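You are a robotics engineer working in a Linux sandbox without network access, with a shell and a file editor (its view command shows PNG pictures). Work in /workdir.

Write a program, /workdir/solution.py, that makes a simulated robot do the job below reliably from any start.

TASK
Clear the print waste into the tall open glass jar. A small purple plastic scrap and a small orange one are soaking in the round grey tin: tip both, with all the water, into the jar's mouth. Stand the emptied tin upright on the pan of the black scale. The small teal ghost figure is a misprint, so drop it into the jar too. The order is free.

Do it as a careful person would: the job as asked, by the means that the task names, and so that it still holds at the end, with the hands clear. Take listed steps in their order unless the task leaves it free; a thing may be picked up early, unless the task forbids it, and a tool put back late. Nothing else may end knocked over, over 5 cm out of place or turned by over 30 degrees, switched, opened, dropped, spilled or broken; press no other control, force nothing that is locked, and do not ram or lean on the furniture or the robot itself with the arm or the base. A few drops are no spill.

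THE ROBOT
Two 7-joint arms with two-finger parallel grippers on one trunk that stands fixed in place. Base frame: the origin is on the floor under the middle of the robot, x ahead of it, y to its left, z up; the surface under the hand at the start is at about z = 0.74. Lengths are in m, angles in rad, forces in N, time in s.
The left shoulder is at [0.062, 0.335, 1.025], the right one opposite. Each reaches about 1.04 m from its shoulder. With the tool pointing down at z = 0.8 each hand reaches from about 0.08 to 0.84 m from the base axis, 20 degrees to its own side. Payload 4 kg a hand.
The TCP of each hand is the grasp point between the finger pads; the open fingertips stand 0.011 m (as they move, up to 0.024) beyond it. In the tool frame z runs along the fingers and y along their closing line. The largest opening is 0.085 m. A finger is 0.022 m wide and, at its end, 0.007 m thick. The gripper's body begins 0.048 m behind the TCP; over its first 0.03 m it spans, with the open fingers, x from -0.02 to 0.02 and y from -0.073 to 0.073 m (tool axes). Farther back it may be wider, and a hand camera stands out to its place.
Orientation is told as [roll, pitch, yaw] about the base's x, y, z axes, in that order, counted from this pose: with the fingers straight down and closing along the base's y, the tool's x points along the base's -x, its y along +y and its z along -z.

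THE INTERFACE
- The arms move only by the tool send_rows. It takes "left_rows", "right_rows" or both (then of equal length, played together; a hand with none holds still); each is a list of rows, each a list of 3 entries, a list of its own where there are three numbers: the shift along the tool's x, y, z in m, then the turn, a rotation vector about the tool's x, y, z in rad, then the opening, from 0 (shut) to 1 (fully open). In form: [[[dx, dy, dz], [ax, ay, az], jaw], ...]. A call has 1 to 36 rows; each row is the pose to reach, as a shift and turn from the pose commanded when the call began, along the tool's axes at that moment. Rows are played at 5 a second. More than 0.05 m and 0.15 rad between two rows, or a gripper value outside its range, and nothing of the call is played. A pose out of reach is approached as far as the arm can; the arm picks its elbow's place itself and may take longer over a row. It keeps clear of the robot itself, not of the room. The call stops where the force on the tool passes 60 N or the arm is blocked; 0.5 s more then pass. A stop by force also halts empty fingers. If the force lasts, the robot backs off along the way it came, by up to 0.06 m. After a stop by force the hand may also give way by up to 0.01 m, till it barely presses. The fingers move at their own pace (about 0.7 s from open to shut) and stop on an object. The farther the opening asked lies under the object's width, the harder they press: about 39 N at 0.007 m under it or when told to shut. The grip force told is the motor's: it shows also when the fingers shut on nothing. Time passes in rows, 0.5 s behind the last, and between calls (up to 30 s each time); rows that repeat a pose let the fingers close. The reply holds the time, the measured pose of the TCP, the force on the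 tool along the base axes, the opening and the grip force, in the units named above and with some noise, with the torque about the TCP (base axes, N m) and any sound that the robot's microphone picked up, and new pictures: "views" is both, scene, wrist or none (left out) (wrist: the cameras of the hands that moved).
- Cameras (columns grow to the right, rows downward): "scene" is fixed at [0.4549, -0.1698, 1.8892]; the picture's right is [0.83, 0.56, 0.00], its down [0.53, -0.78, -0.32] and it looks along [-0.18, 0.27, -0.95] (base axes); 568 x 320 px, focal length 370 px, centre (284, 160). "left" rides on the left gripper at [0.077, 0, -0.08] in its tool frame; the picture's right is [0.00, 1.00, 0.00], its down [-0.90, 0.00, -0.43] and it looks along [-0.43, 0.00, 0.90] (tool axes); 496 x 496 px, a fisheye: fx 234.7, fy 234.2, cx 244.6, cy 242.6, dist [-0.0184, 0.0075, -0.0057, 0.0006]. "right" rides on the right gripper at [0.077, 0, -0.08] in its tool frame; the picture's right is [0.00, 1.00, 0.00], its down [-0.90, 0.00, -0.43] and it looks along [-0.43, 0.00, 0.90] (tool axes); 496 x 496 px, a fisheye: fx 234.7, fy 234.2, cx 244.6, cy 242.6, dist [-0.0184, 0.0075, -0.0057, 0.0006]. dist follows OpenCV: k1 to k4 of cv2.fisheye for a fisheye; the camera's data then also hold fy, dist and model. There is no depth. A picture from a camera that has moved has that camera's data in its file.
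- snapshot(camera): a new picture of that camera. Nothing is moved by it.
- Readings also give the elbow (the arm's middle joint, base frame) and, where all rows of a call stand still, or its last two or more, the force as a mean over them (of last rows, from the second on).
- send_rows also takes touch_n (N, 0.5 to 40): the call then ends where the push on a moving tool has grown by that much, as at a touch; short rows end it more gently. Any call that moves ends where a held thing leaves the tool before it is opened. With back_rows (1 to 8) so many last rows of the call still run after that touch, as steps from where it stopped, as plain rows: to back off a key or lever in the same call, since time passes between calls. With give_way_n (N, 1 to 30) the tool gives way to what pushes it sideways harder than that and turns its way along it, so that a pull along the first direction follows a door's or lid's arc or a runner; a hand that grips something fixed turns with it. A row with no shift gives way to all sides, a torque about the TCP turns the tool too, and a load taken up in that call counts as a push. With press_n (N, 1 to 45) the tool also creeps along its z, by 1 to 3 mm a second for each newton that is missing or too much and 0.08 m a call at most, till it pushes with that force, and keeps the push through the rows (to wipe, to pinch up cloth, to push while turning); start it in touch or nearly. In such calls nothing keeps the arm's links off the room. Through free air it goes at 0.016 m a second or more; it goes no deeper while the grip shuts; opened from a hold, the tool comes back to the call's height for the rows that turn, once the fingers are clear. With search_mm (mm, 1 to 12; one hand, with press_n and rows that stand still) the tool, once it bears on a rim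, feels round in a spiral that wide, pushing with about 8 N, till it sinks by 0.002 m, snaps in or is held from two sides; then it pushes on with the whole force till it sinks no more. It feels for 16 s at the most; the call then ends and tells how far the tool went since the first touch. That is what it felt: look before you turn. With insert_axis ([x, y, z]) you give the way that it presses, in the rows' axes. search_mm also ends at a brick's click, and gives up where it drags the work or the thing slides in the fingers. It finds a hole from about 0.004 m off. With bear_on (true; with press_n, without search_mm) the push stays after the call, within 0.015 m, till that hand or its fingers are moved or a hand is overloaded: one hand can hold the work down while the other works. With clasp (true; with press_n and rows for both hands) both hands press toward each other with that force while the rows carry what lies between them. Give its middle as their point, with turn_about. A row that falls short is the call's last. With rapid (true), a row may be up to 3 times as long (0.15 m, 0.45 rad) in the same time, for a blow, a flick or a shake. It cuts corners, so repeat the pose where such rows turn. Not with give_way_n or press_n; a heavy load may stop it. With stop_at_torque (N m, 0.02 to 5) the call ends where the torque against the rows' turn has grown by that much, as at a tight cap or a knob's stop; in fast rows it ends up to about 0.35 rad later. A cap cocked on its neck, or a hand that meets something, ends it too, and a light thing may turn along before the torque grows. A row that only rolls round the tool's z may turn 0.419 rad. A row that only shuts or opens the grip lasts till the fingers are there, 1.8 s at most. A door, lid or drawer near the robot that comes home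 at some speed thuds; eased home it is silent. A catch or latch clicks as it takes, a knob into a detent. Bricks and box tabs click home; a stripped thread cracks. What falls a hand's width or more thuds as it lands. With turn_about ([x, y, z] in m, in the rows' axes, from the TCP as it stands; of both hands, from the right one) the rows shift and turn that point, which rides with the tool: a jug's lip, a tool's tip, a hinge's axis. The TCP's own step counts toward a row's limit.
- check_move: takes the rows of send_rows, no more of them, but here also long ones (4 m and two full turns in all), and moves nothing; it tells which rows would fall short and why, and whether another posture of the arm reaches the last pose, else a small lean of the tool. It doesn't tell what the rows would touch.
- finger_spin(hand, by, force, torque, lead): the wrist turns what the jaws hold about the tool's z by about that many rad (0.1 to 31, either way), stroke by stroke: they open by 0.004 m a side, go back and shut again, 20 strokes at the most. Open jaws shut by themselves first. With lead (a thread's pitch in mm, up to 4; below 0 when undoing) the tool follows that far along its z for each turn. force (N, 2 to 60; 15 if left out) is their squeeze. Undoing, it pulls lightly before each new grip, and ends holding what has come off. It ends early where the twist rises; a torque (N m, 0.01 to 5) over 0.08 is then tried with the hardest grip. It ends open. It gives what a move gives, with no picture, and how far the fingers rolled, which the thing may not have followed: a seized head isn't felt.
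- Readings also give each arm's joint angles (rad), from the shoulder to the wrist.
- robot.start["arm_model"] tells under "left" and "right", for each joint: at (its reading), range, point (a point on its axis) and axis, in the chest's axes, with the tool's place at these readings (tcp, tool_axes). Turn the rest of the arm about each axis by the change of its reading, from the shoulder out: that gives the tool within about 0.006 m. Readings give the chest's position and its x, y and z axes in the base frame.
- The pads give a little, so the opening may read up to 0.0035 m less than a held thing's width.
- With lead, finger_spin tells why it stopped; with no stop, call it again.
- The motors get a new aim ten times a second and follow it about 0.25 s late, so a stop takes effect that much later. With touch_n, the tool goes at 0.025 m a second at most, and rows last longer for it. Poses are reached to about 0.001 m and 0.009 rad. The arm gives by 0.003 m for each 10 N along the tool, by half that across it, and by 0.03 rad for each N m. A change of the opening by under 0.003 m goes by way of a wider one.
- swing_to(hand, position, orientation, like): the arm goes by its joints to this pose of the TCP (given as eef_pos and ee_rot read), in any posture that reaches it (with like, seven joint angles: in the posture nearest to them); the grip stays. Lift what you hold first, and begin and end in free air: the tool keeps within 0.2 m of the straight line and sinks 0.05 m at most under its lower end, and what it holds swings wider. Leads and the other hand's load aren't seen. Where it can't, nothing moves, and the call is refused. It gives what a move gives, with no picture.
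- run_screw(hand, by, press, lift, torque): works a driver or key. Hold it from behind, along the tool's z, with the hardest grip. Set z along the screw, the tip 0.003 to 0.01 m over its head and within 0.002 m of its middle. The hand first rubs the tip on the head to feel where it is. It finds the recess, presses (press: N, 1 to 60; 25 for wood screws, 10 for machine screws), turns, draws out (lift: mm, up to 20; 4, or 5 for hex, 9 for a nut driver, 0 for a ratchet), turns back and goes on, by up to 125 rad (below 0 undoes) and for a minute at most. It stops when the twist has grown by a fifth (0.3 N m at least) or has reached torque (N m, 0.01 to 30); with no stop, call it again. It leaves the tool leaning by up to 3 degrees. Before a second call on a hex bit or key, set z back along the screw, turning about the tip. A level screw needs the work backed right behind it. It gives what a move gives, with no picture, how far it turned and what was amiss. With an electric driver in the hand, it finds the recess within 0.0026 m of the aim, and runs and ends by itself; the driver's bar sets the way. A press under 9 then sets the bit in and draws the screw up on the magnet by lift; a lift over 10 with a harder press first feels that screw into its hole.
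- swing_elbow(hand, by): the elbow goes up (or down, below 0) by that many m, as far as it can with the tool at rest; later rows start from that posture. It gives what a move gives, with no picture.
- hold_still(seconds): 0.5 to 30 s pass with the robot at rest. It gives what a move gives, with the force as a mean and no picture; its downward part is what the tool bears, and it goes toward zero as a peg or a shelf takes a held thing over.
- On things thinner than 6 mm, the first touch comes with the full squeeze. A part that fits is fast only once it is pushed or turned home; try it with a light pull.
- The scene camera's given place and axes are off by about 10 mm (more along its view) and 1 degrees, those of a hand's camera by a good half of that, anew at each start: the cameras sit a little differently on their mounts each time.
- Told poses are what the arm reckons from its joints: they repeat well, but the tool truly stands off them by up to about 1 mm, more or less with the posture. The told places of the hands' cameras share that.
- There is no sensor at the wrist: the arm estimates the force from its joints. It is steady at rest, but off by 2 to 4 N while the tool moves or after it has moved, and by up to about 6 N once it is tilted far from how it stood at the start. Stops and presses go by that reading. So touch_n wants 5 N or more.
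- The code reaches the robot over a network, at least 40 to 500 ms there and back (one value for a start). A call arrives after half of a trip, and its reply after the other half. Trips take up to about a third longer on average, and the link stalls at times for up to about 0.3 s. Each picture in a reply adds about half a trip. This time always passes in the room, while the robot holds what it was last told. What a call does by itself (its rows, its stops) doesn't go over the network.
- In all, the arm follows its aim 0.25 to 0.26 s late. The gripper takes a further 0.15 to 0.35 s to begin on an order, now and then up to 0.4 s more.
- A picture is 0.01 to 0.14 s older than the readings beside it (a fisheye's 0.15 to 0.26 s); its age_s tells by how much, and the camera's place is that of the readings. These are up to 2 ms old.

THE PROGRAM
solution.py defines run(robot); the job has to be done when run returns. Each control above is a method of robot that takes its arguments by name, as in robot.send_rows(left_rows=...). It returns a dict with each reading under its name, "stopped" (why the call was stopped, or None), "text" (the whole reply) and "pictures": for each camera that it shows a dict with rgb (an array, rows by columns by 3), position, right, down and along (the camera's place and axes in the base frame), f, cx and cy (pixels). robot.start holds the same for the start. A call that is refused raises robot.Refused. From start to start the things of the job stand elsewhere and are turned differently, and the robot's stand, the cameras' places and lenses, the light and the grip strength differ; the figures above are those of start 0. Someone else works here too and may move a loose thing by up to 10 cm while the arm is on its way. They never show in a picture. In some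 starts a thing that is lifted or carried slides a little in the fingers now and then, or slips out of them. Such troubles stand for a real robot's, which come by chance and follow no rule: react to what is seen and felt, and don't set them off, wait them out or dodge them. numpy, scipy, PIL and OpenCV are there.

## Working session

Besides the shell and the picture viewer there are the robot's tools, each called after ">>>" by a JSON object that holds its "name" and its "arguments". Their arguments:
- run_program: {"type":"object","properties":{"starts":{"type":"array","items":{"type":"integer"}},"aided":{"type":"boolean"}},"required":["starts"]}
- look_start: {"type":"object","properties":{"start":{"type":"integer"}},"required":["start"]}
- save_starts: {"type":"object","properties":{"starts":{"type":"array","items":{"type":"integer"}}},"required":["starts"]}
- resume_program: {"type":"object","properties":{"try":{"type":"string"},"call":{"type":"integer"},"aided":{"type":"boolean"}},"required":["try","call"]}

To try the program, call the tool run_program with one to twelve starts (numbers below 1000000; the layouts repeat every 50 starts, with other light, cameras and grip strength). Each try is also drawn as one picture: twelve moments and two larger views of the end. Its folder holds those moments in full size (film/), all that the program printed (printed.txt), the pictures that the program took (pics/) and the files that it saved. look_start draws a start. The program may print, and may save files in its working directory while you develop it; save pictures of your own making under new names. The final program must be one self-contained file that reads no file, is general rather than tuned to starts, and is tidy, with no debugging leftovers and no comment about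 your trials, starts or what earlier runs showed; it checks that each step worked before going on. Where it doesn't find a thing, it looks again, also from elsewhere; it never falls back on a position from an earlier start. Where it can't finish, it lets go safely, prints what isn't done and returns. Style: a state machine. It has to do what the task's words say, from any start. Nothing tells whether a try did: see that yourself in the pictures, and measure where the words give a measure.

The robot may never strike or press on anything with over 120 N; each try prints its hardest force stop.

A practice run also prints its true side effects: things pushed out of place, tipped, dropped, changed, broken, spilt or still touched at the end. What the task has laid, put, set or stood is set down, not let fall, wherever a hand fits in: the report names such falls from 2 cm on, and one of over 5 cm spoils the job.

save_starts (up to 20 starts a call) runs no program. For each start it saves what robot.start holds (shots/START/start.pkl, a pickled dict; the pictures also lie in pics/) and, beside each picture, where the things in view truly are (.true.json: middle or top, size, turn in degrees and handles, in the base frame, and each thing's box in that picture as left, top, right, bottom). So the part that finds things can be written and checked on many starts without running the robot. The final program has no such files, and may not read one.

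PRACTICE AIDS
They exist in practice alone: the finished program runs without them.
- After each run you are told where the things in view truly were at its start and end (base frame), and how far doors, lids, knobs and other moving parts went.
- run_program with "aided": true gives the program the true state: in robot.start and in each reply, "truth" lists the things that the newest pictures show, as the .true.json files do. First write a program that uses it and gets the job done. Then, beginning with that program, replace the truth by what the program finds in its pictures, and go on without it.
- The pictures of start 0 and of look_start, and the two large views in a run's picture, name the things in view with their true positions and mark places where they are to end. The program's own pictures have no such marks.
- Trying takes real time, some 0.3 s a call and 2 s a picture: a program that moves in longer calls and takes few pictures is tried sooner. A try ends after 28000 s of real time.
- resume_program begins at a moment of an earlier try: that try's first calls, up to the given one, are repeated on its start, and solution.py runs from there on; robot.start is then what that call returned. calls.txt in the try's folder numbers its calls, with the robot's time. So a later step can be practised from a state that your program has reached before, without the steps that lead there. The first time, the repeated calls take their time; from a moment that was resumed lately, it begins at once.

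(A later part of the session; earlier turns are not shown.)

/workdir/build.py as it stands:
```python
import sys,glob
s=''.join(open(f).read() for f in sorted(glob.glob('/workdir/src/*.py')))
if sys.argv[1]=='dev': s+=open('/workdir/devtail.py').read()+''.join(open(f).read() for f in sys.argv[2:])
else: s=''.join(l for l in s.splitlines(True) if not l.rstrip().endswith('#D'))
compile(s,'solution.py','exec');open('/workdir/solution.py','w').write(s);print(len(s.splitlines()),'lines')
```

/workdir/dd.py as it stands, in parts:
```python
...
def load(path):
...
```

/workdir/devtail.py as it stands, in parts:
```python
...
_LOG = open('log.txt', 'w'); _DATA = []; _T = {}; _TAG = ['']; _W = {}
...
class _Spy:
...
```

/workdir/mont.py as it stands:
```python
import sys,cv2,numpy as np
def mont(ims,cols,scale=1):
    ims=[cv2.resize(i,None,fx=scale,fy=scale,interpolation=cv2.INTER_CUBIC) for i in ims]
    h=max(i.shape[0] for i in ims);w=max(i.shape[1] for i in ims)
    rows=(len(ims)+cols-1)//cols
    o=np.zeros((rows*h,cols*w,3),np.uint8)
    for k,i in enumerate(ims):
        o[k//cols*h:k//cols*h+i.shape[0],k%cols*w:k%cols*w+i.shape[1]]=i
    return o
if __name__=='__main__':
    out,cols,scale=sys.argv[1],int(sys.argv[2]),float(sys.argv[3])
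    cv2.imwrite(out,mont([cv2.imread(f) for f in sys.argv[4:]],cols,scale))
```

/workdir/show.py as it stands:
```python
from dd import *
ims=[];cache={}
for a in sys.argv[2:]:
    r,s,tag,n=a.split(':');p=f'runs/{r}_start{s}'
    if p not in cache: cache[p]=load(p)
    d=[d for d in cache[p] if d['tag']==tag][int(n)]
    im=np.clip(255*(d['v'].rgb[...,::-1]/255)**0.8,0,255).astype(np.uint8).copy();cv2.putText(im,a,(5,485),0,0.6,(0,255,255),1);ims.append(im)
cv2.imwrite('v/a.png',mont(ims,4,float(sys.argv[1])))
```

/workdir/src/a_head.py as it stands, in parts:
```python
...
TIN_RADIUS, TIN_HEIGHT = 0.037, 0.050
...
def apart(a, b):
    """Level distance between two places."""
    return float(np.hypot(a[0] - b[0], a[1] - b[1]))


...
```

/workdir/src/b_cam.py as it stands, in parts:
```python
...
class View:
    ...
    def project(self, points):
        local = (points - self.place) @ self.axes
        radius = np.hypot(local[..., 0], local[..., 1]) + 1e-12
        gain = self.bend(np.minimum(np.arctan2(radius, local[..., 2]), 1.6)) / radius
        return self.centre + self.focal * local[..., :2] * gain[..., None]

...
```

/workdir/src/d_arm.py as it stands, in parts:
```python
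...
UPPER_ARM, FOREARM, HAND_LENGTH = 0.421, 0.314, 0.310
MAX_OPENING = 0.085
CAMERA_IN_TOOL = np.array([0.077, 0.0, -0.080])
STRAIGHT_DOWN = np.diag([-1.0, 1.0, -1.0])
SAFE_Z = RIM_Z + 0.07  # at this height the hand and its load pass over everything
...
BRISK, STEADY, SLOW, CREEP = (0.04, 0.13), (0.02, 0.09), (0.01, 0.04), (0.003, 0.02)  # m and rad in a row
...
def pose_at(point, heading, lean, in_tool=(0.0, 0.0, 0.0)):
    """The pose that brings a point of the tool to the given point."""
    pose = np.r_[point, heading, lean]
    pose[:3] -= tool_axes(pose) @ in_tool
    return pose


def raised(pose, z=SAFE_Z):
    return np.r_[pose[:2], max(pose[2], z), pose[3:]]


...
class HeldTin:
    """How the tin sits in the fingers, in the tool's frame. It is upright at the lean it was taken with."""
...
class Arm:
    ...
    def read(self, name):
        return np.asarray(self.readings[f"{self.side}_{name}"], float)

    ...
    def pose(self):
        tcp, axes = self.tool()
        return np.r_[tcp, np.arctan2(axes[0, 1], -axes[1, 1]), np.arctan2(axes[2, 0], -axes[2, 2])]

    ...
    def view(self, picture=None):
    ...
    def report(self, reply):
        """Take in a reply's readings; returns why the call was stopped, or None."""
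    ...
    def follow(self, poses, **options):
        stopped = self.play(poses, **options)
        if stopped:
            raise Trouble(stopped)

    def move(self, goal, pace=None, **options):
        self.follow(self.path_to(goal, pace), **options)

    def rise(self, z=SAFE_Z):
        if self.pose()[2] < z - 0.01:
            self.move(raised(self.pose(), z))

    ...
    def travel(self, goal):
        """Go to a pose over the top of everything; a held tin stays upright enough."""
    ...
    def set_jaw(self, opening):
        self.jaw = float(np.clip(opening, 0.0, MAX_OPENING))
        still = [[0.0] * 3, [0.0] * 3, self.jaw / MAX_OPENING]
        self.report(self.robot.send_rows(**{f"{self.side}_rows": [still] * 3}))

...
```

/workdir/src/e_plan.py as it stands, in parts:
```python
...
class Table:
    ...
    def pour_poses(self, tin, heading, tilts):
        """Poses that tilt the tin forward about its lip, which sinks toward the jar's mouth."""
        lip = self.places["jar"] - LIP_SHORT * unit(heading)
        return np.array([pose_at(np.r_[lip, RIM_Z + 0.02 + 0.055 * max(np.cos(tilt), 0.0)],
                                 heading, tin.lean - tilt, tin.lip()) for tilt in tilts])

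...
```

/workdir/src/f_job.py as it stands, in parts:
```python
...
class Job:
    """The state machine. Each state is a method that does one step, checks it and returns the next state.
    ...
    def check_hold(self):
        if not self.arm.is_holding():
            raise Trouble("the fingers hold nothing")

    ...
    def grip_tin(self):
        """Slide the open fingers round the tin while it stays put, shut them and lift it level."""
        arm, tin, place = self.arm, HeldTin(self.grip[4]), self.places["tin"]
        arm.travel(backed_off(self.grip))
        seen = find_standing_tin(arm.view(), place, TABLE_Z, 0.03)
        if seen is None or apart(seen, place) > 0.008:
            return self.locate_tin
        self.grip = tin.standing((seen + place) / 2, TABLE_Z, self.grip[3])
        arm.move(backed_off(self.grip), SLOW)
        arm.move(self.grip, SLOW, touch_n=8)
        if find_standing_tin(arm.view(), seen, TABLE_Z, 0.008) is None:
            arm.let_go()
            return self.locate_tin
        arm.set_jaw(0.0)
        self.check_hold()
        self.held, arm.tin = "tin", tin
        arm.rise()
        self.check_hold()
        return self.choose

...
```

>>> {"name": "run_program", "arguments": {"starts": [19,20,21], "aided": true}}

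```text
start 19: the program ran to its end; ended at 371 s after 113 calls; force stops 0; side effects: none; picture: runs/016_start19/film.png
truly, at the start (base frame, m): broken-off print support middle [0.38, -0.05, 0.759], turned -90.0 degrees; glass storage jar middle [0.409, 0.107, 0.822], turned -50.0 degrees; scrap tin middle [0.38, -0.05, 0.765], turned -90.0 degrees; postal scale pan top [0.668, 0.2, 0.758], turned -90.0 degrees; small ghost figurine middle [0.461, -0.301, 0.769], turned 99.0 degrees; lid middle [0.39, 0.32, 0.753], turned -90.0 degrees
truly, at the end (base frame, m): glass storage jar middle [0.409, 0.107, 0.822], turned -50.0 degrees; scrap tin middle [0.379, -0.05, 0.765], turned -90.0 degrees; postal scale pan top [0.668, 0.2, 0.758], turned -90.0 degrees; small ghost figurine middle [0.464, -0.303, 0.769], turned 99.0 degrees; right dust flap of the large white mailer box middle [0.587, 0.523, 0.844], turned to 125.0 degrees (shut 0.0, open 200.0); tuck of the large white mailer box middle [0.528, 0.7, 0.806], turned to 86.0 degrees (shut 0.0, open 90.0); lid of the large white mailer box middle [0.573, 0.66, 0.817], turned to 192.4 degrees (shut 0.0, open 205.0); heart box lid middle [0.321, 0.831, 0.786], turned -90.0 degrees; heart box middle [0.321, 0.831, 0.761], turned -90.0 degrees
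truly, parts that move: right dust flap of the brown mailer box turns from 0 (shut) to 200 (open) degrees: 96 at the start, 96 to 96 on the way, 96 at the end; tuck of the brown mailer box turns from 0 (shut) to 90 (open) degrees: 78 at the start, 78 to 78 on the way, 78 at the end; postal scale tare button slides from 0 (shut) to 2 (open) mm: -0 at the start, -0 to -0 on the way, -0 at the end; power key of the postal scale slides from 0 (shut) to 2 (open) mm: -0 at the start, -0 to -0 on the way, -0 at the end; lid of the brown mailer box turns from 0 (shut) to 205 (open) degrees: 104 at the start, 104 to 104 on the way, 104 at the end; right dust flap of the large white mailer box turns from 0 (shut) to 200 (open) degrees: 125 at the start, 125 to 125 on the way, 125 at the end; tuck of the large white mailer box turns from 0 (shut) to 90 (open) degrees: 86 at the start, 86 to 86 on the way, 86 at the end; lid of the large white mailer box turns from 0 (shut) to 205 (open) degrees: 192.4 at the start, 192.4 to 192.4 on the way, 192.4 at the end
Not done: the tin is not emptied into the jar; the tin is not seen standing on the scale's pan; the two scraps are not both seen in the jar; the teal ghost is not seen in the jar

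start 20: the program ran to its end; ended at 230 s after 92 calls; force stops 0; side effects: none; picture: runs/016_start20/film.png
truly, at the start (base frame, m): broken-off print support middle [0.43, -0.05, 0.759], turned -90.0 degrees; glass storage jar middle [0.49, 0.122, 0.822], turned -45.0 degrees; scrap tin middle [0.43, -0.05, 0.765], turned -90.0 degrees; postal scale pan top [0.718, 0.2, 0.758], turned -90.0 degrees; small ghost figurine middle [0.332, -0.215, 0.769], turned 170.0 degrees; lid middle [0.44, 0.32, 0.753], turned -90.0 degrees; postal scale tare button middle [0.614, 0.145, 0.759], slid to -0.0 (shut 0.0, open 0.002); power key of the postal scale middle [0.614, 0.255, 0.759], slid to -0.0 (shut 0.0, open 0.002)
truly, at the end (base frame, m): glass storage jar middle [0.485, 0.137, 0.822], turned -43.0 degrees; scrap tin middle [0.718, 0.198, 0.783], turned 100.0 degrees; postal scale pan top [0.718, 0.2, 0.758], turned -90.0 degrees; small ghost figurine middle [0.465, 0.132, 0.784], turned 141.0 degrees; heart box lid middle [0.37, 0.831, 0.786], turned -90.0 degrees; tuck of the large white mailer box middle [0.578, 0.701, 0.806], turned to 86.0 degrees (shut 0.0, open 90.0); right dust flap of the large white mailer box middle [0.637, 0.523, 0.844], turned to 125.0 degrees (shut 0.0, open 200.0)
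truly, parts that move: postal scale tare button slides from 0 (shut) to 2 (open) mm: -0 at the start, -0 to -0 on the way, -0 at the end; power key of the postal scale slides from 0 (shut) to 2 (open) mm: -0 at the start, -0 to -0 on the way, -0 at the end; right dust flap of the brown mailer box turns from 0 (shut) to 200 (open) degrees: 96 at the start, 96 to 96 on the way, 96 at the end; tuck of the brown mailer box turns from 0 (shut) to 90 (open) degrees: 78 at the start, 78 to 78 on the way, 78 at the end; lid of the brown mailer box turns from 0 (shut) to 205 (open) degrees: 104 at the start, 104 to 104 on the way, 104 at the end; right dust flap of the large white mailer box turns from 0 (shut) to 200 (open) degrees: 125 at the start, 125 to 125 on the way, 125 at the end; tuck of the large white mailer box turns from 0 (shut) to 90 (open) degrees: 86 at the start, 86 to 86 on the way, 86 at the end; print key of the label printer slides from 0 (shut) to 2 (open) mm: -0 at the start, -0 to -0 on the way, -0 at the end
Done.

start 21: the program ran to its end; ended at 269 s after 116 calls; force stops 0; side effects: spilled 5 ml or g; something was spilt; picture: runs/016_start21/film.png
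truly, at the start (base frame, m): broken-off print support middle [0.43, 0.0, 0.759], turned -90.0 degrees; glass storage jar middle [0.466, 0.173, 0.822], turned -77.0 degrees; scrap tin middle [0.43, 0.0, 0.765], turned -90.0 degrees; postal scale pan top [0.718, 0.25, 0.758], turned -90.0 degrees; small ghost figurine middle [0.474, -0.133, 0.769], turned -148.0 degrees
truly, at the end (base frame, m): glass storage jar middle [0.466, 0.173, 0.822], turned -77.0 degrees; scrap tin middle [0.714, 0.254, 0.783], turned -135.0 degrees; postal scale pan top [0.718, 0.25, 0.758], turned -90.0 degrees; small ghost figurine middle [0.467, 0.195, 0.774], turned -52.0 degrees; right dust flap of the large white mailer box middle [0.637, 0.573, 0.844], turned to 125.0 degrees (shut 0.0, open 200.0); lid middle [0.44, 0.37, 0.753], turned -90.0 degrees
truly, parts that move: postal scale tare button slides from 0 (shut) to 2 (open) mm: -0 at the start, -0 to -0 on the way, -0 at the end; right dust flap of the brown mailer box turns from 0 (shut) to 200 (open) degrees: 96 at the start, 96 to 96 on the way, 96 at the end; power key of the postal scale slides from 0 (shut) to 2 (open) mm: -0 at the start, -0 to -0 on the way, -0 at the end; right dust flap of the large white mailer box turns from 0 (shut) to 200 (open) degrees: 125 at the start, 125 to 125 on the way, 125 at the end; print key of the label printer slides from 0 (shut) to 2 (open) mm: -0 at the start, -0 to -0 on the way, -0 at the end; key of the turntable slides from 0 (shut) to 2 (open) mm: -0 at the start, -0 to -0 on the way, -0 at the end; power key of the label printer slides from 0 (shut) to 2 (open) mm: -0 at the start, -0 to -0 on the way, -0 at the end; tuck of the brown mailer box turns from 0 (shut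) to 90 (open) degrees: 78 at the start, 78 to 78 on the way, 78 at the end
grip_tin: the held thing slipped out of the fingers
Not done: the two scraps are not both seen in the jar
```

```bash
cd /workdir && python3 ev.py 016 | cut -c1-1100
```

```text
016_start19 >su G.95 pan66 j49 t35/22 >loti t50 >grti t@[-9,0,4]30N >aiti >su G.95 pan65 j48 t23/18 >aiti >su >ab touch0.41 >logh >grgh g74 g76 g@[-4,1,-2]7N >aigh >su G.50 pan69 j52 >aigh >su G.49 pan59 j41 >aigh >ab touch0.10 >pa
016_start20 >su G.96 pan62 j55 t35/23 >loti t50 >loti t55 >grti {jar [0.486 0.134 0.822] t0} {jar [0.486 0.136 0.822] t0} t@[-10,0,3]23N >aiti j68 >aiti j80 >po >lopa pan71 >lopa pan66 >stti touch1.20 >chti >chsc 137 110 >logh >grgh {ghost [0.377 -0.258 0.769] t0} {ghost [0.393 -0.273 0.769] t0} g42 >logh >grgh g59 g63 g@[1,0,-2]9N >aigh g@[1,0,1]10N j62 >drgh ~44t0 >chgh j83 >pa
016_start21 >su G.96 pan62 j56 t36 >loti t31/19 >loti t63 >grti t@[-9,0,3]26N {tin [0.467 0.025 0.765] t0} !!TROUBLE the held thing slipped out of the fingers >re >su G.95 pan56 j53 t36/21 >loti t60 >grti >aiti j74 >po rim60 >lopa pan62 >stti touch0.02 >chti >chsc 0 0 0 0 0 0 0 0 >ab >logh >grgh g72 g73 g@[2,-1,-3]10N >aigh j65 >drgh ~34t0 >chgh j62 >pa
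```

```bash
cd /workdir && grep -v "^plan" runs/016_start21/log.txt | sed 's/  */ /g; s/; the commanded pose is now the measured one//' | awk '/== grip_tin/,/== (survey|choose)/ {print}' | cut -c1-220 | head -22; tail -1 runs/016_start21/log.txt; sed -n 18,34p runs/016_start21/calls.txt | tr '\n' '|'; python3 show.py 0.75 016:21:locate_tin:1 016:21:grip_tin:0 016:21:grip_tin:1 016:21:survey:8 016:21:locate_tin:2 016:21:grip_tin:2 016:21:aim_tin:0 016:21:check_scraps:0
```

```text
== grip_tin
 58s l send_ [ 0.397 -0.029 0.975 0.695 0.782] q[ 1.7 0.7 0.8 1.5 0.3 1.2 -1.9] o0.0851 g0 
 60s l send_ [ 0.396 -0.028 0.822 0.698 0.789] q[ 1.6 1. 0.6 1.6 0.3 1. -2.1] o0.0851 g0 
 pic 10
rim [ 0.431 -0.001 0.79 ] 0.880
 62s l send_ [ 0.396 -0.029 0.824 0.698 0.789] q[ 1.6 1. 0.6 1.6 0.3 1. -2.1] o0.0851 g0 
 66s l send_ [0.434 0.002 0.773 0.697 0.78 ] q[ 1.5 1.1 0.6 1.6 0.3 0.8 -2.1] o0.0851 g0 tin@[-9 -1 3] t0
 pic 11
rim [0.431 0.001 0.79 ] 0.772
 68s l send_ [0.434 0.003 0.774 0.697 0.78 ] q[ 1.5 1.1 0.6 1.6 0.3 0.8 -2.1] o0.0736 g26 tin@[-9 0 3] t0
 70s l send_ [0.434 0.003 0.917 0.701 0.78 ] q[ 1.6 0.8 0.7 1.6 0.4 1. -1.9] o0.0000 g13 stopped in row 11 (left hand): the held thing left the tool MOVED tin [0.467 0.025 0.765] t0
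TROUBLE the held thing slipped out of the fingers
== recover
 71s l send_ [0.433 0.003 0.916 0.699 0.78 ] q[ 1.6 0.8 0.7 1.6 0.4 1. -1.9] o0.0000 g21 
 73s l send_ [0.433 0.003 0.916 0.699 0.78 ] q[ 1.6 0.8 0.7 1.6 0.4 1. -1.9] o0.0851 g0 
 76s l send_ [ 0.396 -0.029 0.966 0.699 0.78 ] q[ 1.6 0.7 0.7 1.5 0.3 1.2 -1.9] o0.0851 g0 
== survey
== grip_tin
 132s l send_ [ 0.438 -0.011 0.975 0.873 0.782] q[ 1.5 0.8 0.7 1.3 0.3 1.3 -1.9] o0.0851 g0 
 134s l send_ [ 0.437 -0.01 0.823 0.873 0.784] q[ 1.5 1. 0.6 1.4 0.2 1.1 -2. ] o0.0851 g0 
 pic 19
rim [0.469 0.027 0.79 ] 0.787
  269s r send_ [ 0.299 -0.581  1.118  0.998  0.599] q[-1.3  0.3 -0.   1.5 -0.5  1.8  2.2] o0.0851 g0  
18 55.5 s snapshot|19 58.3 s send_rows|20 60.2 s send_rows|21 60.3 s snapshot|22 61.9 s send_rows|23 65.5 s send_rows|24 65.5 s snapshot|25 67.5 s send_rows|26 70.1 s send_rows|27 71.3 s send_rows|28 73.3 s send_rows|29 75.8 s send_rows|30 81.2 s send_rows|31 81.3 s snapshot|32 84.5 s send_rows|33 84.6 s snapshot|34 87.2 s send_rows|
```

View /workdir/v/a.png

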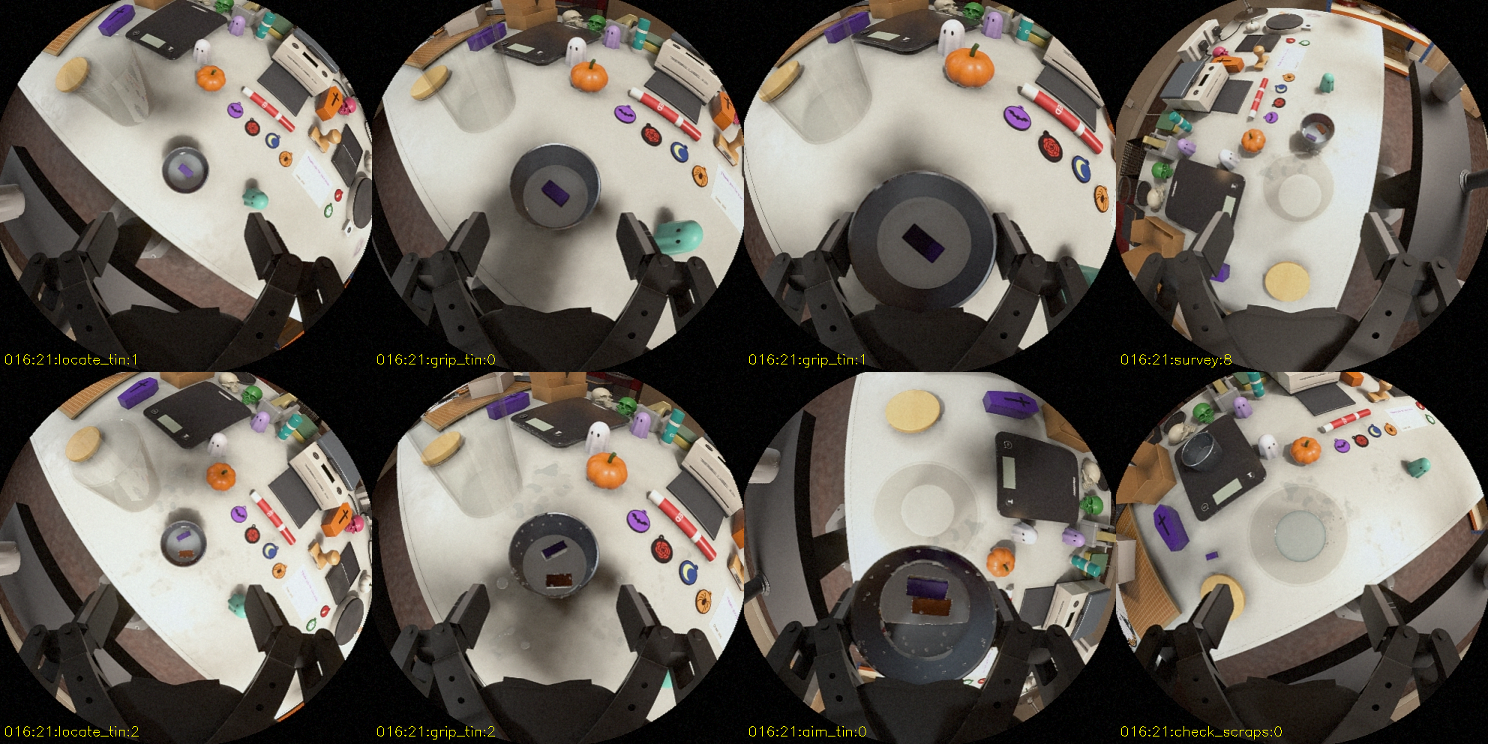

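```bash
cd /workdir && grep -v "^plan" runs/016_start21/log.txt | sed 's/  */ /g; s/; the commanded pose is now the measured one//' | awk '/== aim_tin/,/== stand_tin/ {print}' | cut -c1-220 | grep -v "pic\|^rim"; python3 show.py 0.75 016:21:pour:0 016:21:pour:1 016:21:pour:2 016:21:locate_pan:0 016:21:check_tin:0 016:21:check_scraps:1 016:21:check_scraps:2 016:21:check_scraps:3
```

```text
== aim_tin
 148s l send_ [0.467 0.126 0.975 1.568 0.171] q[ 1. 0.5 0.7 1.5 -0.2 1.3 -1.9] o0.0747 g26 tin@[-10 -1 3] t35
held [-4.125 18.188]
jar_evidence 1 [0.468 0.174] 0.740 next 0.101
== pour
 150s l send_ [0.468 0.125 0.972 1.575 0.174] q[ 1. 0.5 0.7 1.5 -0.2 1.3 -1.9] o0.0747 g26 tin@[-10 0 3] t35
 154s l send_ [ 0.467 0.143 0.957 1.568 -0.782] q[ 0.2 0.5 0.4 1.9 -1. 1.3 -0.8] o0.0747 g26 tin@[-10 0 3] t90
held [-0.938 13.125]
scraps 183 233
 159s l send_ [ 0.469 0.176 0.961 1.571 -1.491] q[-0.2 0.9 0.2 1.9 -1.3 1.8 -0.3] o0.0747 g25 thud, thud tin@[-10 0 3] t131
held [-1.75 14.125]
scraps 0 0
 164s l send_ [ 0.468 0.174 0.96 1.573 -1.482] q[-0.2 0.9 0.2 1.9 -1.3 1.8 -0.3] o0.0747 g25 thud tin@[-9 0 3] t130
held [-1.625 14.063]
scraps 0 0
 169s l send_ [0.468 0.124 0.978 1.568 0.183] q[ 1. 0.5 0.7 1.5 -0.2 1.3 -1.9] o0.0747 g25 tin@[-10 -1 3] t35
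== finish_chore
== choose
== locate_pan
 174s l send_ [ 0.515 0.37 0.981 -0.522 0.176] q[-0. 0.3 0.2 1.7 -0.2 1. 0.8] o0.0741 g24 thud, thud tin@[-8 0 3] t34
held [-3.375 15.625]
find_pan 1 [0.716 0.254] 0.000 0.627
== stand_tin
```

View /workdir/v/a.png

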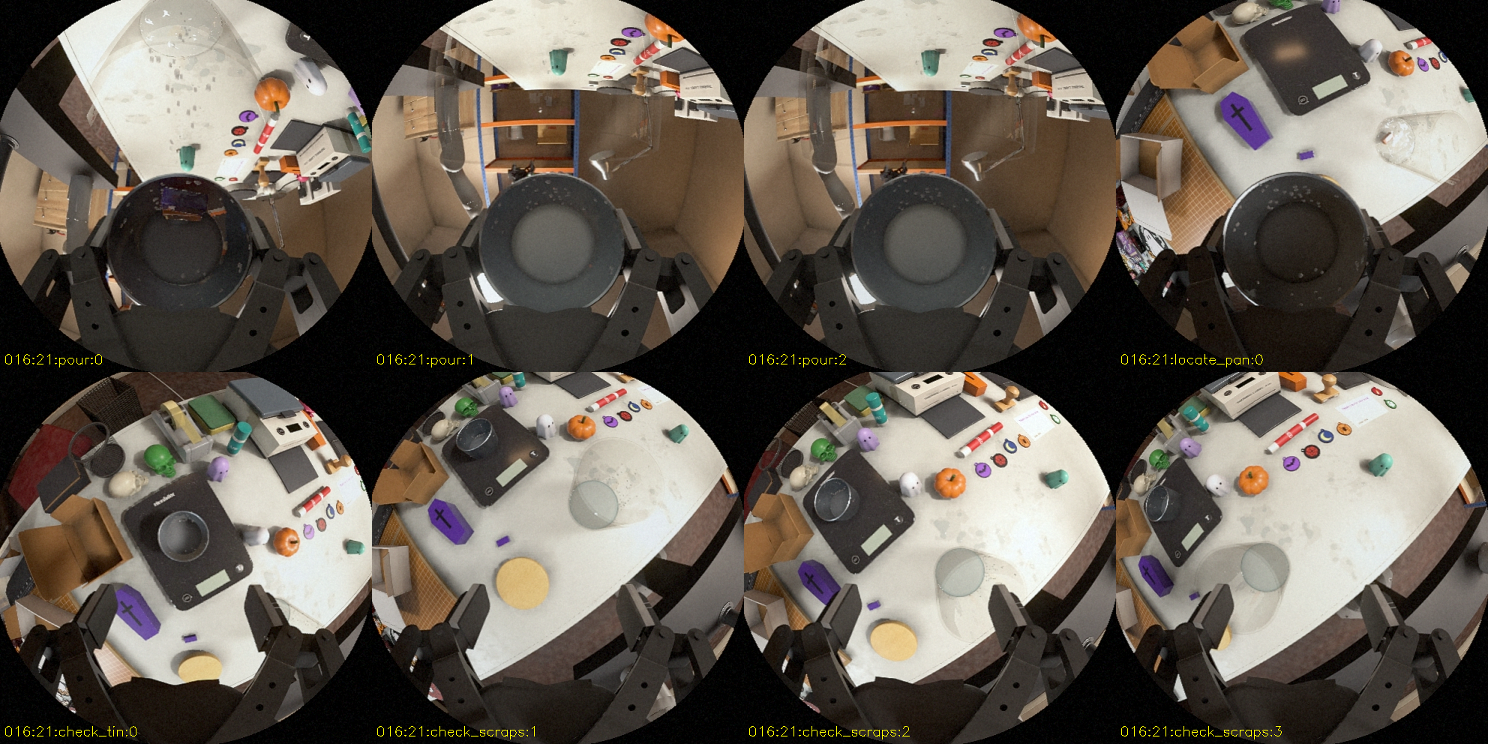

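```bash
cd /workdir && for r in runs/009* runs/011* runs/016*; do echo -n "${r:5} "; awk '/== pour/{p=1} /== locate_ghost/{p=0} p&&/ send_/{n=gsub(/thud/,"");printf "%d",n}' $r/log.txt; echo; done | paste - - -; python3 - <<'EOF'
from dd import *
ims=[]
D=load('runs/016_start21')
for tag,n in(('pour',0),('locate_pan',0),('check_tin',0),('check_scraps',0)):
    d=[d for d in D if d['tag']==tag][n];v=d['v'];p=v.project(np.r_[0.466,0.173,0.78]).astype(int)
    im=cv2.copyMakeBorder(v.rgb[...,::-1],90,90,90,90,0)[p[1]+10:p[1]+170,p[0]+10:p[0]+170];ims.append(cv2.resize(im,None,fx=3,fy=3,interpolation=cv2.INTER_CUBIC))
cv2.imwrite('v/a.png',mont(ims,2,1.0))
EOF
```

```text
009_start10 0110000000000	009_start12 0020000000000	009_start14 0020000000000
009_start16 0020000000000	009_start17 0020000000000	009_start18 0010000000000
009_start6 0010000000000	009_start9 0010000000000	011_start10 00200000000000
011_start19 00200000000000	011_start20 00200000000000	011_start21 00200000000000
011_start22 002000000000000	011_start23 00300000000000	011_start24 00200000000000
011_start25 00200000000000	011_start26 0020000000000000	011_start27 00200000000000
016_start19 	016_start20 0020000000000000	016_start21 00210200400000000000
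```

View /workdir/v/a.png

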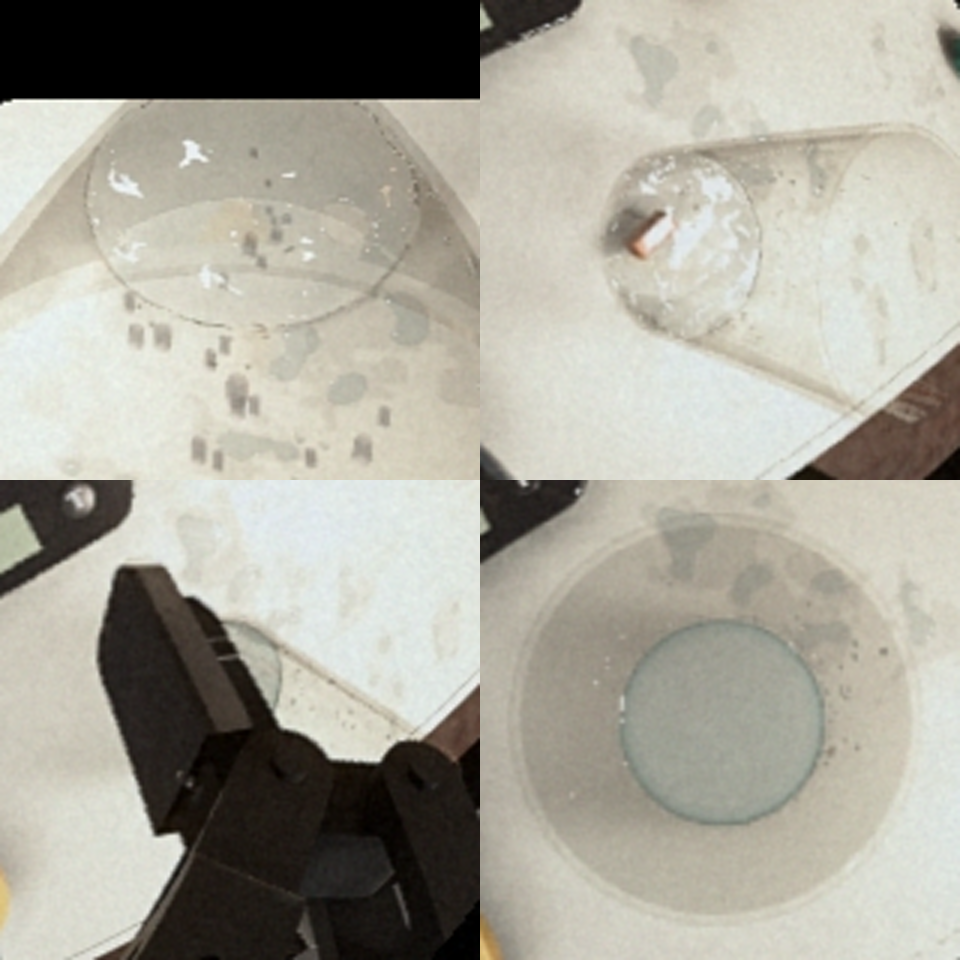

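```bash
cd /workdir && for r in runs/008* runs/009* runs/011* runs/016*; do awk '/== grip_tin/{p=1} /== (choose|recover)/{p=0} p' $r/log.txt | grep -o "o0.07[0-9]* g[0-9]*\|left the" | uniq -w 7 | tr '\n' ' '; echo -n '| '; done; cat > exp4.py <<'EOF'
def run(robot):
    spy=_Spy(robot);J=Job(spy);A=J.arm
    g=A.pose();A.tin=HeldTin(g[4])
    try:
        A.set_jaw(_JAW)
        if _MODE==0: A.rise()
        else:
            for k in range(1,11): A.move(g+[0,0,0.01*k,0,0],SLOW)
    except Trouble: pass
    spy.hold_still(seconds=1)
    _LOG.flush();print(''.join(l[:7]+l[15:45]+l[l.index('o0'):].replace('the commanded pose is now the measured one','')[:150].rstrip()+'\n' for l in open('log.txt')))
_JAW=0;_MODE=1
EOF
python3 build.py dev exp4.py
```

```text
o0.0752 g24 | o0.0744 g36 | o0.0752 g36 | o0.0749 g38 | o0.0751 g24 | o0.0752 g23 | o0.0736 g24 | o0.0737 g31 | o0.0751 g20 | o0.0747 g28 | o0.0737 g42 | o0.0740 g30 | o0.0752 g40 | o0.0744 g33 | o0.0744 g22 o0.0736 g20 | o0.0753 g30 | o0.0741 g26 | o0.0753 g42 | o0.0736 g34 | o0.0736 g38 | o0.0736 g41 left the o0.0744 g41 left the o0.0748 g41 | o0.0752 g30 | o0.0734 g23 | o0.0736 g26 | o0.0753 g24 | o0.0752 g34 | o0.0736 g25 | o0.0735 g20 | o0.0752 g39 | o0.0735 g24 | o0.0752 g30 | o0.0751 g23 | o0.0736 g26 left the o0.0747 g26 | 1198 lines
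```

>>> {"name": "resume_program", "arguments": {"try": "016_start21", "call": 24, "aided": true}}

```text
start 21: the program ran to its end; ended at 78 s after 8 calls; force stops 0; side effects: none; picture: runs/017_start21/film.png
truly, at the start (base frame, m): broken-off print support middle [0.43, 0.0, 0.759], turned -90.0 degrees; glass storage jar middle [0.466, 0.173, 0.822], turned -77.0 degrees; scrap tin middle [0.43, 0.0, 0.765], turned -90.0 degrees; postal scale pan top [0.718, 0.25, 0.758], turned -90.0 degrees; small ghost figurine middle [0.474, -0.133, 0.769], turned -148.0 degrees
truly, at the end (base frame, m): broken-off print support middle [0.437, -0.01, 0.751], turned -12.0 degrees; glass storage jar middle [0.466, 0.173, 0.822], turned -77.0 degrees; scrap tin middle [0.446, 0.006, 0.765], turned -100.0 degrees; postal scale pan top [0.718, 0.25, 0.758], turned -90.0 degrees; small ghost figurine middle [0.474, -0.133, 0.769], turned -148.0 degrees; bat charm middle [0.591, 0.003, 0.741], turned -80.0 degrees; rose charm middle [0.585, -0.045, 0.741], turned -50.0 degrees; printed pumpkin middle [0.605, 0.08, 0.767], turned -90.0 degrees; moon charm middle [0.597, -0.097, 0.741], turned -110.0 degrees; marker pen middle [0.643, -0.044, 0.749], turned 4.0 degrees; spider charm middle [0.589, -0.144, 0.741], turned -102.0 degrees; marker pen cap middle [0.647, -0.098, 0.749], turned 4.0 degrees; small ghost figurine middle [0.649, 0.137, 0.769], turned -78.0 degrees; postal scale tare button middle [0.614, 0.195, 0.759], slid to -0.0 (shut 0.0, open 0.002); order card middle [0.61, -0.24, 0.74], turned -90.0 degrees; rubber stamp middle [0.69, -0.19, 0.779], turned -90.0 degrees
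truly, parts that move: postal scale tare button slides from 0 (shut) to 2 (open) mm: -0 at the start, -0 to -0 on the way, -0 at the end; right dust flap of the brown mailer box turns from 0 (shut) to 200 (open) degrees: 96 at the start, 96 to 96 on the way, 96 at the end; right dust flap of the large white mailer box turns from 0 (shut) to 200 (open) degrees: 125 at the start, 125 to 125 on the way, 125 at the end
  67s l0.433 0.003 0.774 0.696 0.78 ]o0.0736 g26   ghost [ 0.474 -0.133  0.769] t0 tin@[-9  0  3] t0 jar [0.466 0.173 0.822] t0 pan [0.718 0.25  0.758] tNone
  69s l0.433 0.003 0.783 0.696 0.78 ]o0.0736 g26   tin@[-9  0  3] t0
  70s l0.434 0.002 0.794 0.696 0.78 ]o0.0736 g26   tin@[-9  0  3] t0
  71s l0.433 0.002 0.803 0.696 0.78 ]o0.0736 g25   tin@[-8  0  3] t0
  73s l0.433 0.002 0.814 0.697 0.778]o0.0736 g26   tin@[-9  0  3] t1
  74s l0.434 0.002 0.823 0.697 0.78 ]o0.0736 g26   tin@[-9 -1  3] t0
  76s l0.434 0.002 0.834 0.696 0.78 ]o0.0000 g21 stopped in row 4 (left hand): the held thing left the tool;   MOVED tin [0.446 0.006 0.765] t0
  78s r 0.3   -0.579  1.122  0.998  0o0.0851 g0
```

```bash
cd /workdir && sed -i 's/^_JAW=.*/_JAW=0.066;_MODE=2/; s/        if _MODE==0: A.rise()/        if _MODE==0: A.rise()\n        elif _MODE==2: A.move(g+[0,0,0.12,0,0],(0.005,0.04))/' exp4.py && python3 build.py dev exp4.py; grep -n "" runs/011_start10/calls.txt | sed -n '19,25p;46,52p' | tr '\n' '|'
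```

```text
1199 lines
19:19 56.9 s snapshot|20:20 58.6 s send_rows|21:21 62.2 s send_rows|22:22 62.3 s snapshot|23:23 64.7 s send_rows|24:24 66.8 s send_rows|25:25 68.1 s send_rows|46:46 128.8 s send_rows|47:47 128.9 s snapshot|48:48 130.6 s send_rows|49:49 134.2 s send_rows|50:50 134.3 s snapshot|51:51 136.7 s send_rows|52:52 139.1 s send_rows|
```

>>> {"name": "resume_program", "arguments": {"try": "016_start21", "call": 24, "aided": true}}

```text
start 21: the program ran to its end; ended at 75 s after 3 calls; force stops 0; side effects: scrap tin is still touched; picture: runs/018_start21/film.png
truly, at the start (base frame, m): broken-off print support middle [0.43, 0.0, 0.759], turned -90.0 degrees; glass storage jar middle [0.466, 0.173, 0.822], turned -77.0 degrees; scrap tin middle [0.43, 0.0, 0.765], turned -90.0 degrees; postal scale pan top [0.718, 0.25, 0.758], turned -90.0 degrees; small ghost figurine middle [0.474, -0.133, 0.769], turned -148.0 degrees
truly, at the end (base frame, m): broken-off print support middle [0.43, -0.001, 0.878], turned -90.0 degrees; glass storage jar middle [0.466, 0.173, 0.822], turned -77.0 degrees; scrap tin middle [0.43, -0.001, 0.884], turned -90.0 degrees; postal scale pan top [0.718, 0.25, 0.758], turned -90.0 degrees; small ghost figurine middle [0.474, -0.133, 0.769], turned -148.0 degrees; bat charm middle [0.591, 0.003, 0.741], turned -80.0 degrees; rose charm middle [0.585, -0.045, 0.741], turned -50.0 degrees; printed pumpkin middle [0.605, 0.08, 0.767], turned -90.0 degrees; moon charm middle [0.597, -0.097, 0.741], turned -110.0 degrees; marker pen middle [0.643, -0.044, 0.749], turned 4.0 degrees; spider charm middle [0.589, -0.144, 0.741], turned -102.0 degrees; marker pen cap middle [0.647, -0.098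, 0.749], turned 4.0 degrees; small ghost figurine middle [0.649, 0.137, 0.769], turned -78.0 degrees; postal scale tare button middle [0.614, 0.195, 0.759], slid to -0.0 (shut 0.0, open 0.002); order card middle [0.61, -0.24, 0.74], turned -90.0 degrees; rubber stamp middle [0.69, -0.19, 0.779], turned -90.0 degrees
truly, parts that move: postal scale tare button slides from 0 (shut) to 2 (open) mm: -0 at the start, -0 to -0 on the way, -0 at the end
  68s l0.434 0.003 0.774 0.695 0.78 ]o0.0736 g23   ghost [ 0.474 -0.133  0.769] t0 tin@[-9  0  3] t0 jar [0.466 0.173 0.822] t0 pan [0.718 0.25  0.758] tNone
  74s l0.433 0.002 0.893 0.697 0.78 ]o0.0736 g23   tin@[-9  0  3] t0
  75s r 0.3   -0.579  1.121  0.998  0o0.0851 g0
```

```bash
cd /workdir && sed -i 's/^_JAW=.*/_JAW=0.066;_MODE=0/' exp4.py && python3 build.py dev exp4.py
```

```text
1199 lines
```

>>> {"name": "resume_program", "arguments": {"try": "016_start21", "call": 24, "aided": true}}

```text
start 21: the program ran to its end; ended at 73 s after 3 calls; force stops 0; side effects: scrap tin is still touched; picture: runs/019_start21/film.png
truly, at the start (base frame, m): broken-off print support middle [0.43, 0.0, 0.759], turned -90.0 degrees; glass storage jar middle [0.466, 0.173, 0.822], turned -77.0 degrees; scrap tin middle [0.43, 0.0, 0.765], turned -90.0 degrees; postal scale pan top [0.718, 0.25, 0.758], turned -90.0 degrees; small ghost figurine middle [0.474, -0.133, 0.769], turned -148.0 degrees
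truly, at the end (base frame, m): broken-off print support middle [0.43, -0.001, 0.959], turned -90.0 degrees; glass storage jar middle [0.466, 0.173, 0.822], turned -77.0 degrees; scrap tin middle [0.43, -0.001, 0.965], turned -90.0 degrees; postal scale pan top [0.718, 0.25, 0.758], turned -90.0 degrees; small ghost figurine middle [0.474, -0.133, 0.769], turned -148.0 degrees; bat charm middle [0.591, 0.003, 0.741], turned -80.0 degrees; rose charm middle [0.585, -0.045, 0.741], turned -50.0 degrees; printed pumpkin middle [0.605, 0.08, 0.767], turned -90.0 degrees; moon charm middle [0.597, -0.097, 0.741], turned -110.0 degrees; marker pen middle [0.643, -0.044, 0.749], turned 4.0 degrees; spider charm middle [0.589, -0.144, 0.741], turned -102.0 degrees; marker pen cap middle [0.647, -0.098, 0.749], turned 4.0 degrees; small ghost figurine middle [0.649, 0.137, 0.769], turned -78.0 degrees; postal scale tare button middle [0.614, 0.195, 0.759], slid to -0.0 (shut 0.0, open 0.002); order card middle [0.61, -0.24, 0.74], turned -90.0 degrees; rubber stamp middle [0.69, -0.19, 0.779], turned -90.0 degrees
truly, parts that move: postal scale tare button slides from 0 (shut) to 2 (open) mm: -0 at the start, -0 to -0 on the way, -0 at the end
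  68s l0.434 0.003 0.774 0.695 0.78 ]o0.0736 g23   ghost [ 0.474 -0.133  0.769] t0 tin@[-9  0  3] t0 jar [0.466 0.173 0.822] t0 pan [0.718 0.25  0.758] tNone
  71s l0.433 0.002 0.974 0.697 0.78 ]o0.0736 g23   tin@[-10   0   3] t0
  73s r 0.3   -0.579  1.121  0.998  0o0.0851 g0
```

```bash
cd /workdir && sed -i 's/^_JAW=.*/_JAW=0.066;_MODE=2/' exp4.py && python3 build.py dev exp4.py
```

```text
1199 lines
```

>>> {"name": "resume_program", "arguments": {"try": "016_start21", "call": 24, "aided": true}}

```text
start 21: the program ran to its end; ended at 75 s after 3 calls; force stops 0; side effects: scrap tin is still touched; picture: runs/020_start21/film.png
truly, at the start (base frame, m): broken-off print support middle [0.43, 0.0, 0.759], turned -90.0 degrees; glass storage jar middle [0.466, 0.173, 0.822], turned -77.0 degrees; scrap tin middle [0.43, 0.0, 0.765], turned -90.0 degrees; postal scale pan top [0.718, 0.25, 0.758], turned -90.0 degrees; small ghost figurine middle [0.474, -0.133, 0.769], turned -148.0 degrees
truly, at the end (base frame, m): broken-off print support middle [0.43, -0.001, 0.878], turned -90.0 degrees; glass storage jar middle [0.466, 0.173, 0.822], turned -77.0 degrees; scrap tin middle [0.43, -0.001, 0.884], turned -90.0 degrees; postal scale pan top [0.718, 0.25, 0.758], turned -90.0 degrees; small ghost figurine middle [0.474, -0.133, 0.769], turned -148.0 degrees; bat charm middle [0.591, 0.003, 0.741], turned -80.0 degrees; rose charm middle [0.585, -0.045, 0.741], turned -50.0 degrees; printed pumpkin middle [0.605, 0.08, 0.767], turned -90.0 degrees; moon charm middle [0.597, -0.097, 0.741], turned -110.0 degrees; marker pen middle [0.643, -0.044, 0.749], turned 4.0 degrees; spider charm middle [0.589, -0.144, 0.741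], turned -102.0 degrees; marker pen cap middle [0.647, -0.098, 0.749], turned 4.0 degrees; small ghost figurine middle [0.649, 0.137, 0.769], turned -78.0 degrees; postal scale tare button middle [0.614, 0.195, 0.759], slid to -0.0 (shut 0.0, open 0.002); order card middle [0.61, -0.24, 0.74], turned -90.0 degrees; rubber stamp middle [0.69, -0.19, 0.779], turned -90.0 degrees
truly, parts that move: postal scale tare button slides from 0 (shut) to 2 (open) mm: -0 at the start, -0 to -0 on the way, -0 at the end
  68s l0.434 0.003 0.774 0.695 0.78 ]o0.0736 g23   ghost [ 0.474 -0.133  0.769] t0 tin@[-9  0  3] t0 jar [0.466 0.173 0.822] t0 pan [0.718 0.25  0.758] tNone
  74s l0.433 0.002 0.893 0.697 0.78 ]o0.0736 g23   tin@[-9  0  3] t0
  75s r 0.3   -0.579  1.121  0.998  0o0.0851 g0
```

>>> {"name": "resume_program", "arguments": {"try": "011_start10", "call": 22, "aided": true}}

```text
start 10: the program ran to its end; ended at 70 s after 3 calls; force stops 0; side effects: none; picture: runs/021_start10/film.png
truly, at the start (base frame, m): broken-off print support middle [0.43, -0.1, 0.759], turned -90.0 degrees; glass storage jar middle [0.407, 0.07, 0.822], turned -12.0 degrees; scrap tin middle [0.43, -0.1, 0.765], turned -90.0 degrees; postal scale pan top [0.718, 0.15, 0.758], turned -90.0 degrees; small ghost figurine middle [0.433, -0.306, 0.769], turned -170.0 degrees; lid middle [0.44, 0.27, 0.753], turned -90.0 degrees
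truly, at the end (base frame, m): broken-off print support middle [0.428, -0.104, 0.751], turned -10.0 degrees; glass storage jar middle [0.407, 0.07, 0.822], turned -12.0 degrees; scrap tin middle [0.42, -0.122, 0.765], turned -84.0 degrees; postal scale pan top [0.718, 0.15, 0.758], turned -90.0 degrees; small ghost figurine middle [0.433, -0.306, 0.769], turned -170.0 degrees; bat charm middle [0.591, -0.098, 0.741], turned -80.0 degrees; rose charm middle [0.585, -0.145, 0.741], turned -50.0 degrees; printed pumpkin middle [0.605, -0.02, 0.767], turned -90.0 degrees; moon charm middle [0.597, -0.197, 0.741], turned -110.0 degrees; spider charm middle [0.589, -0.245, 0.741], turned -102.0 degrees; marker pen middle [0.643, -0.144, 0.749], turned 4.0 degrees; marker pen cap middle [0.647, -0.198, 0.749], turned 4.0 degrees; small ghost figurine middle [0.649, 0.037, 0.769], turned -78.0 degrees; order card middle [0.61, -0.34, 0.74], turned -90.0 degrees; rubber stamp middle [0.69, -0.29, 0.779], turned -90.0 degrees; power key of the label printer middle [0.8, -0.105, 0.816], slid to -0.0 (shut 0.0, open 0.002)
truly, parts that move: right dust flap of the brown mailer box turns from 0 (shut) to 200 (open) degrees: 96 at the start, 96 to 96 on the way, 96 at the end; right dust flap of the large white mailer box turns from 0 (shut) to 200 (open) degrees: 125 at the start, 125 to 125 on the way, 125 at the end; tuck of the brown mailer box turns from 0 (shut) to 90 (open) degrees: 78 at the start, 78 to 78 on the way, 78 at the end; lid of the brown mailer box turns from 0 (shut) to 205 (open) degrees: 104 at the start, 104 to 104 on the way, 104 at the end; tuck of the large white mailer box turns from 0 (shut) to 90 (open) degrees: 86 at the start, 86 to 86 on the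 way, 86 at the end; lid of the large white mailer box turns from 0 (shut) to 205 (open) degrees: 192.4 at the start, 192.4 to 192.4 on the way, 192.4 at the end; power key of the label printer slides from 0 (shut) to 2 (open) mm: -0 at the start, -0 to -0 on the way, -0 at the end
  64s l 0.426 -0.102  0.774 -2.442  0o0.0736 g40   ghost [ 0.433 -0.306  0.769] t0 tin@[-10  -1   3] t0 jar [0.407 0.07  0.822] t0 pan [0.718 0.15  0.758] tNone
  69s l 0.425 -0.103  0.855 -2.442  0o0.0660 g0 stopped in row 19 (left hand): the held thing left the tool;   MOVED tin [ 0.42  -0.122  0.765] t0
  70s r 0.299 -0.579  1.12   0.995  0o0.0852 g0
```

```bash
cd /workdir && python3 - <<'EOF'
def sub(f,a,b,n=1):
    s=open(f).read(); assert s.count(a)==n,(f,a,s.count(a)); open(f,'w').write(s.replace(a,b))
f='src/f_job.py'
sub(f,'''        arm.set_jaw(0.0)
        self.check_hold()
        self.held, arm.tin = "tin", tin
        arm.rise()
''','''        arm.set_jaw(2 * TIN_RADIUS - FULL_SQUEEZE)
        self.check_hold()
        self.held, arm.tin = "tin", tin
        arm.move(raised(self.grip), SLOW)
''')
sub(f,"while it stays put, shut them and lift it level.","while it stays put, grip it and lift it level.")
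sub('src/d_arm.py','''MAX_OPENING = 0.085
''','''MAX_OPENING = 0.085
FULL_SQUEEZE = 0.009  # an opening this far under a thing's width gives the hardest grip
''')
EOF
awk '$2>146 && $2<165' runs/016_start21/calls.txt | tr '\n' '|'; cat > exp5.py <<'EOF'
def run(robot):
    J=Job(robot);A=J.arm;B=J.idle_arm;J.places['jar']=np.array([0.468,0.174]);A.tin=HeldTin(0.785);A.jaw=0;h=A.pose()[3]
    B.travel(pose_at((0.40,0.0,0.95),1.2,0.9,CAMERA_IN_TOOL));ims=[]
    def look():
        r=robot.snapshot(camera='right');v=B.view(r['pictures']['right']);p=v.project(np.r_[0.466,0.173,0.77]).astype(int)
        im=cv2.resize(v.rgb[p[1]-60:p[1]+60,p[0]-60:p[0]+60,::-1],None,fx=2,fy=2,interpolation=cv2.INTER_CUBIC)
        s=f"{A.readings['time']:.1f} t{np.degrees(0.785-A.pose()[4]):.0f}";cv2.putText(im,s,(3,15),0,0.5,(0,0,255));ims.append(im)
        print(s,A.readings.pop('heard',''),[(np.round((np.array(t['centre'])-[0.466,0.173,0.74])*1000).astype(int).tolist()) for t in r['truth'] if apart(t.get('centre',[0,0]),(0.466,0.173))<0.06 and 'jar' not in t['name'] and 'tin' not in t['name'].split()],end=' | ')
    def tilt(a,b,n): A.follow(J.table.pour_poses(A.tin,h,np.radians(np.linspace(a,b,n+1)[1:])));look()
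    def wait(n,s=0.5):
        for k in range(n): A.report(robot.hold_still(seconds=s));look()
    tilt(35,90,20);wait(_WAIT,1.0);tilt(90,130,20);wait(16-_WAIT,1.0)
    cv2.imwrite('m.png',np.vstack([np.hstack(ims[k:k+6]) for k in (0,6,12)]))
_WAIT=8
EOF
python3 build.py dev exp5.py
```

```text
54 148.0 s send_rows|55 148.0 s snapshot|56 149.8 s send_rows|57 154.3 s send_rows|58 154.4 s snapshot|59 159.2 s send_rows|60 159.2 s snapshot|61 164.0 s send_rows|62 164.1 s snapshot|1201 lines
```

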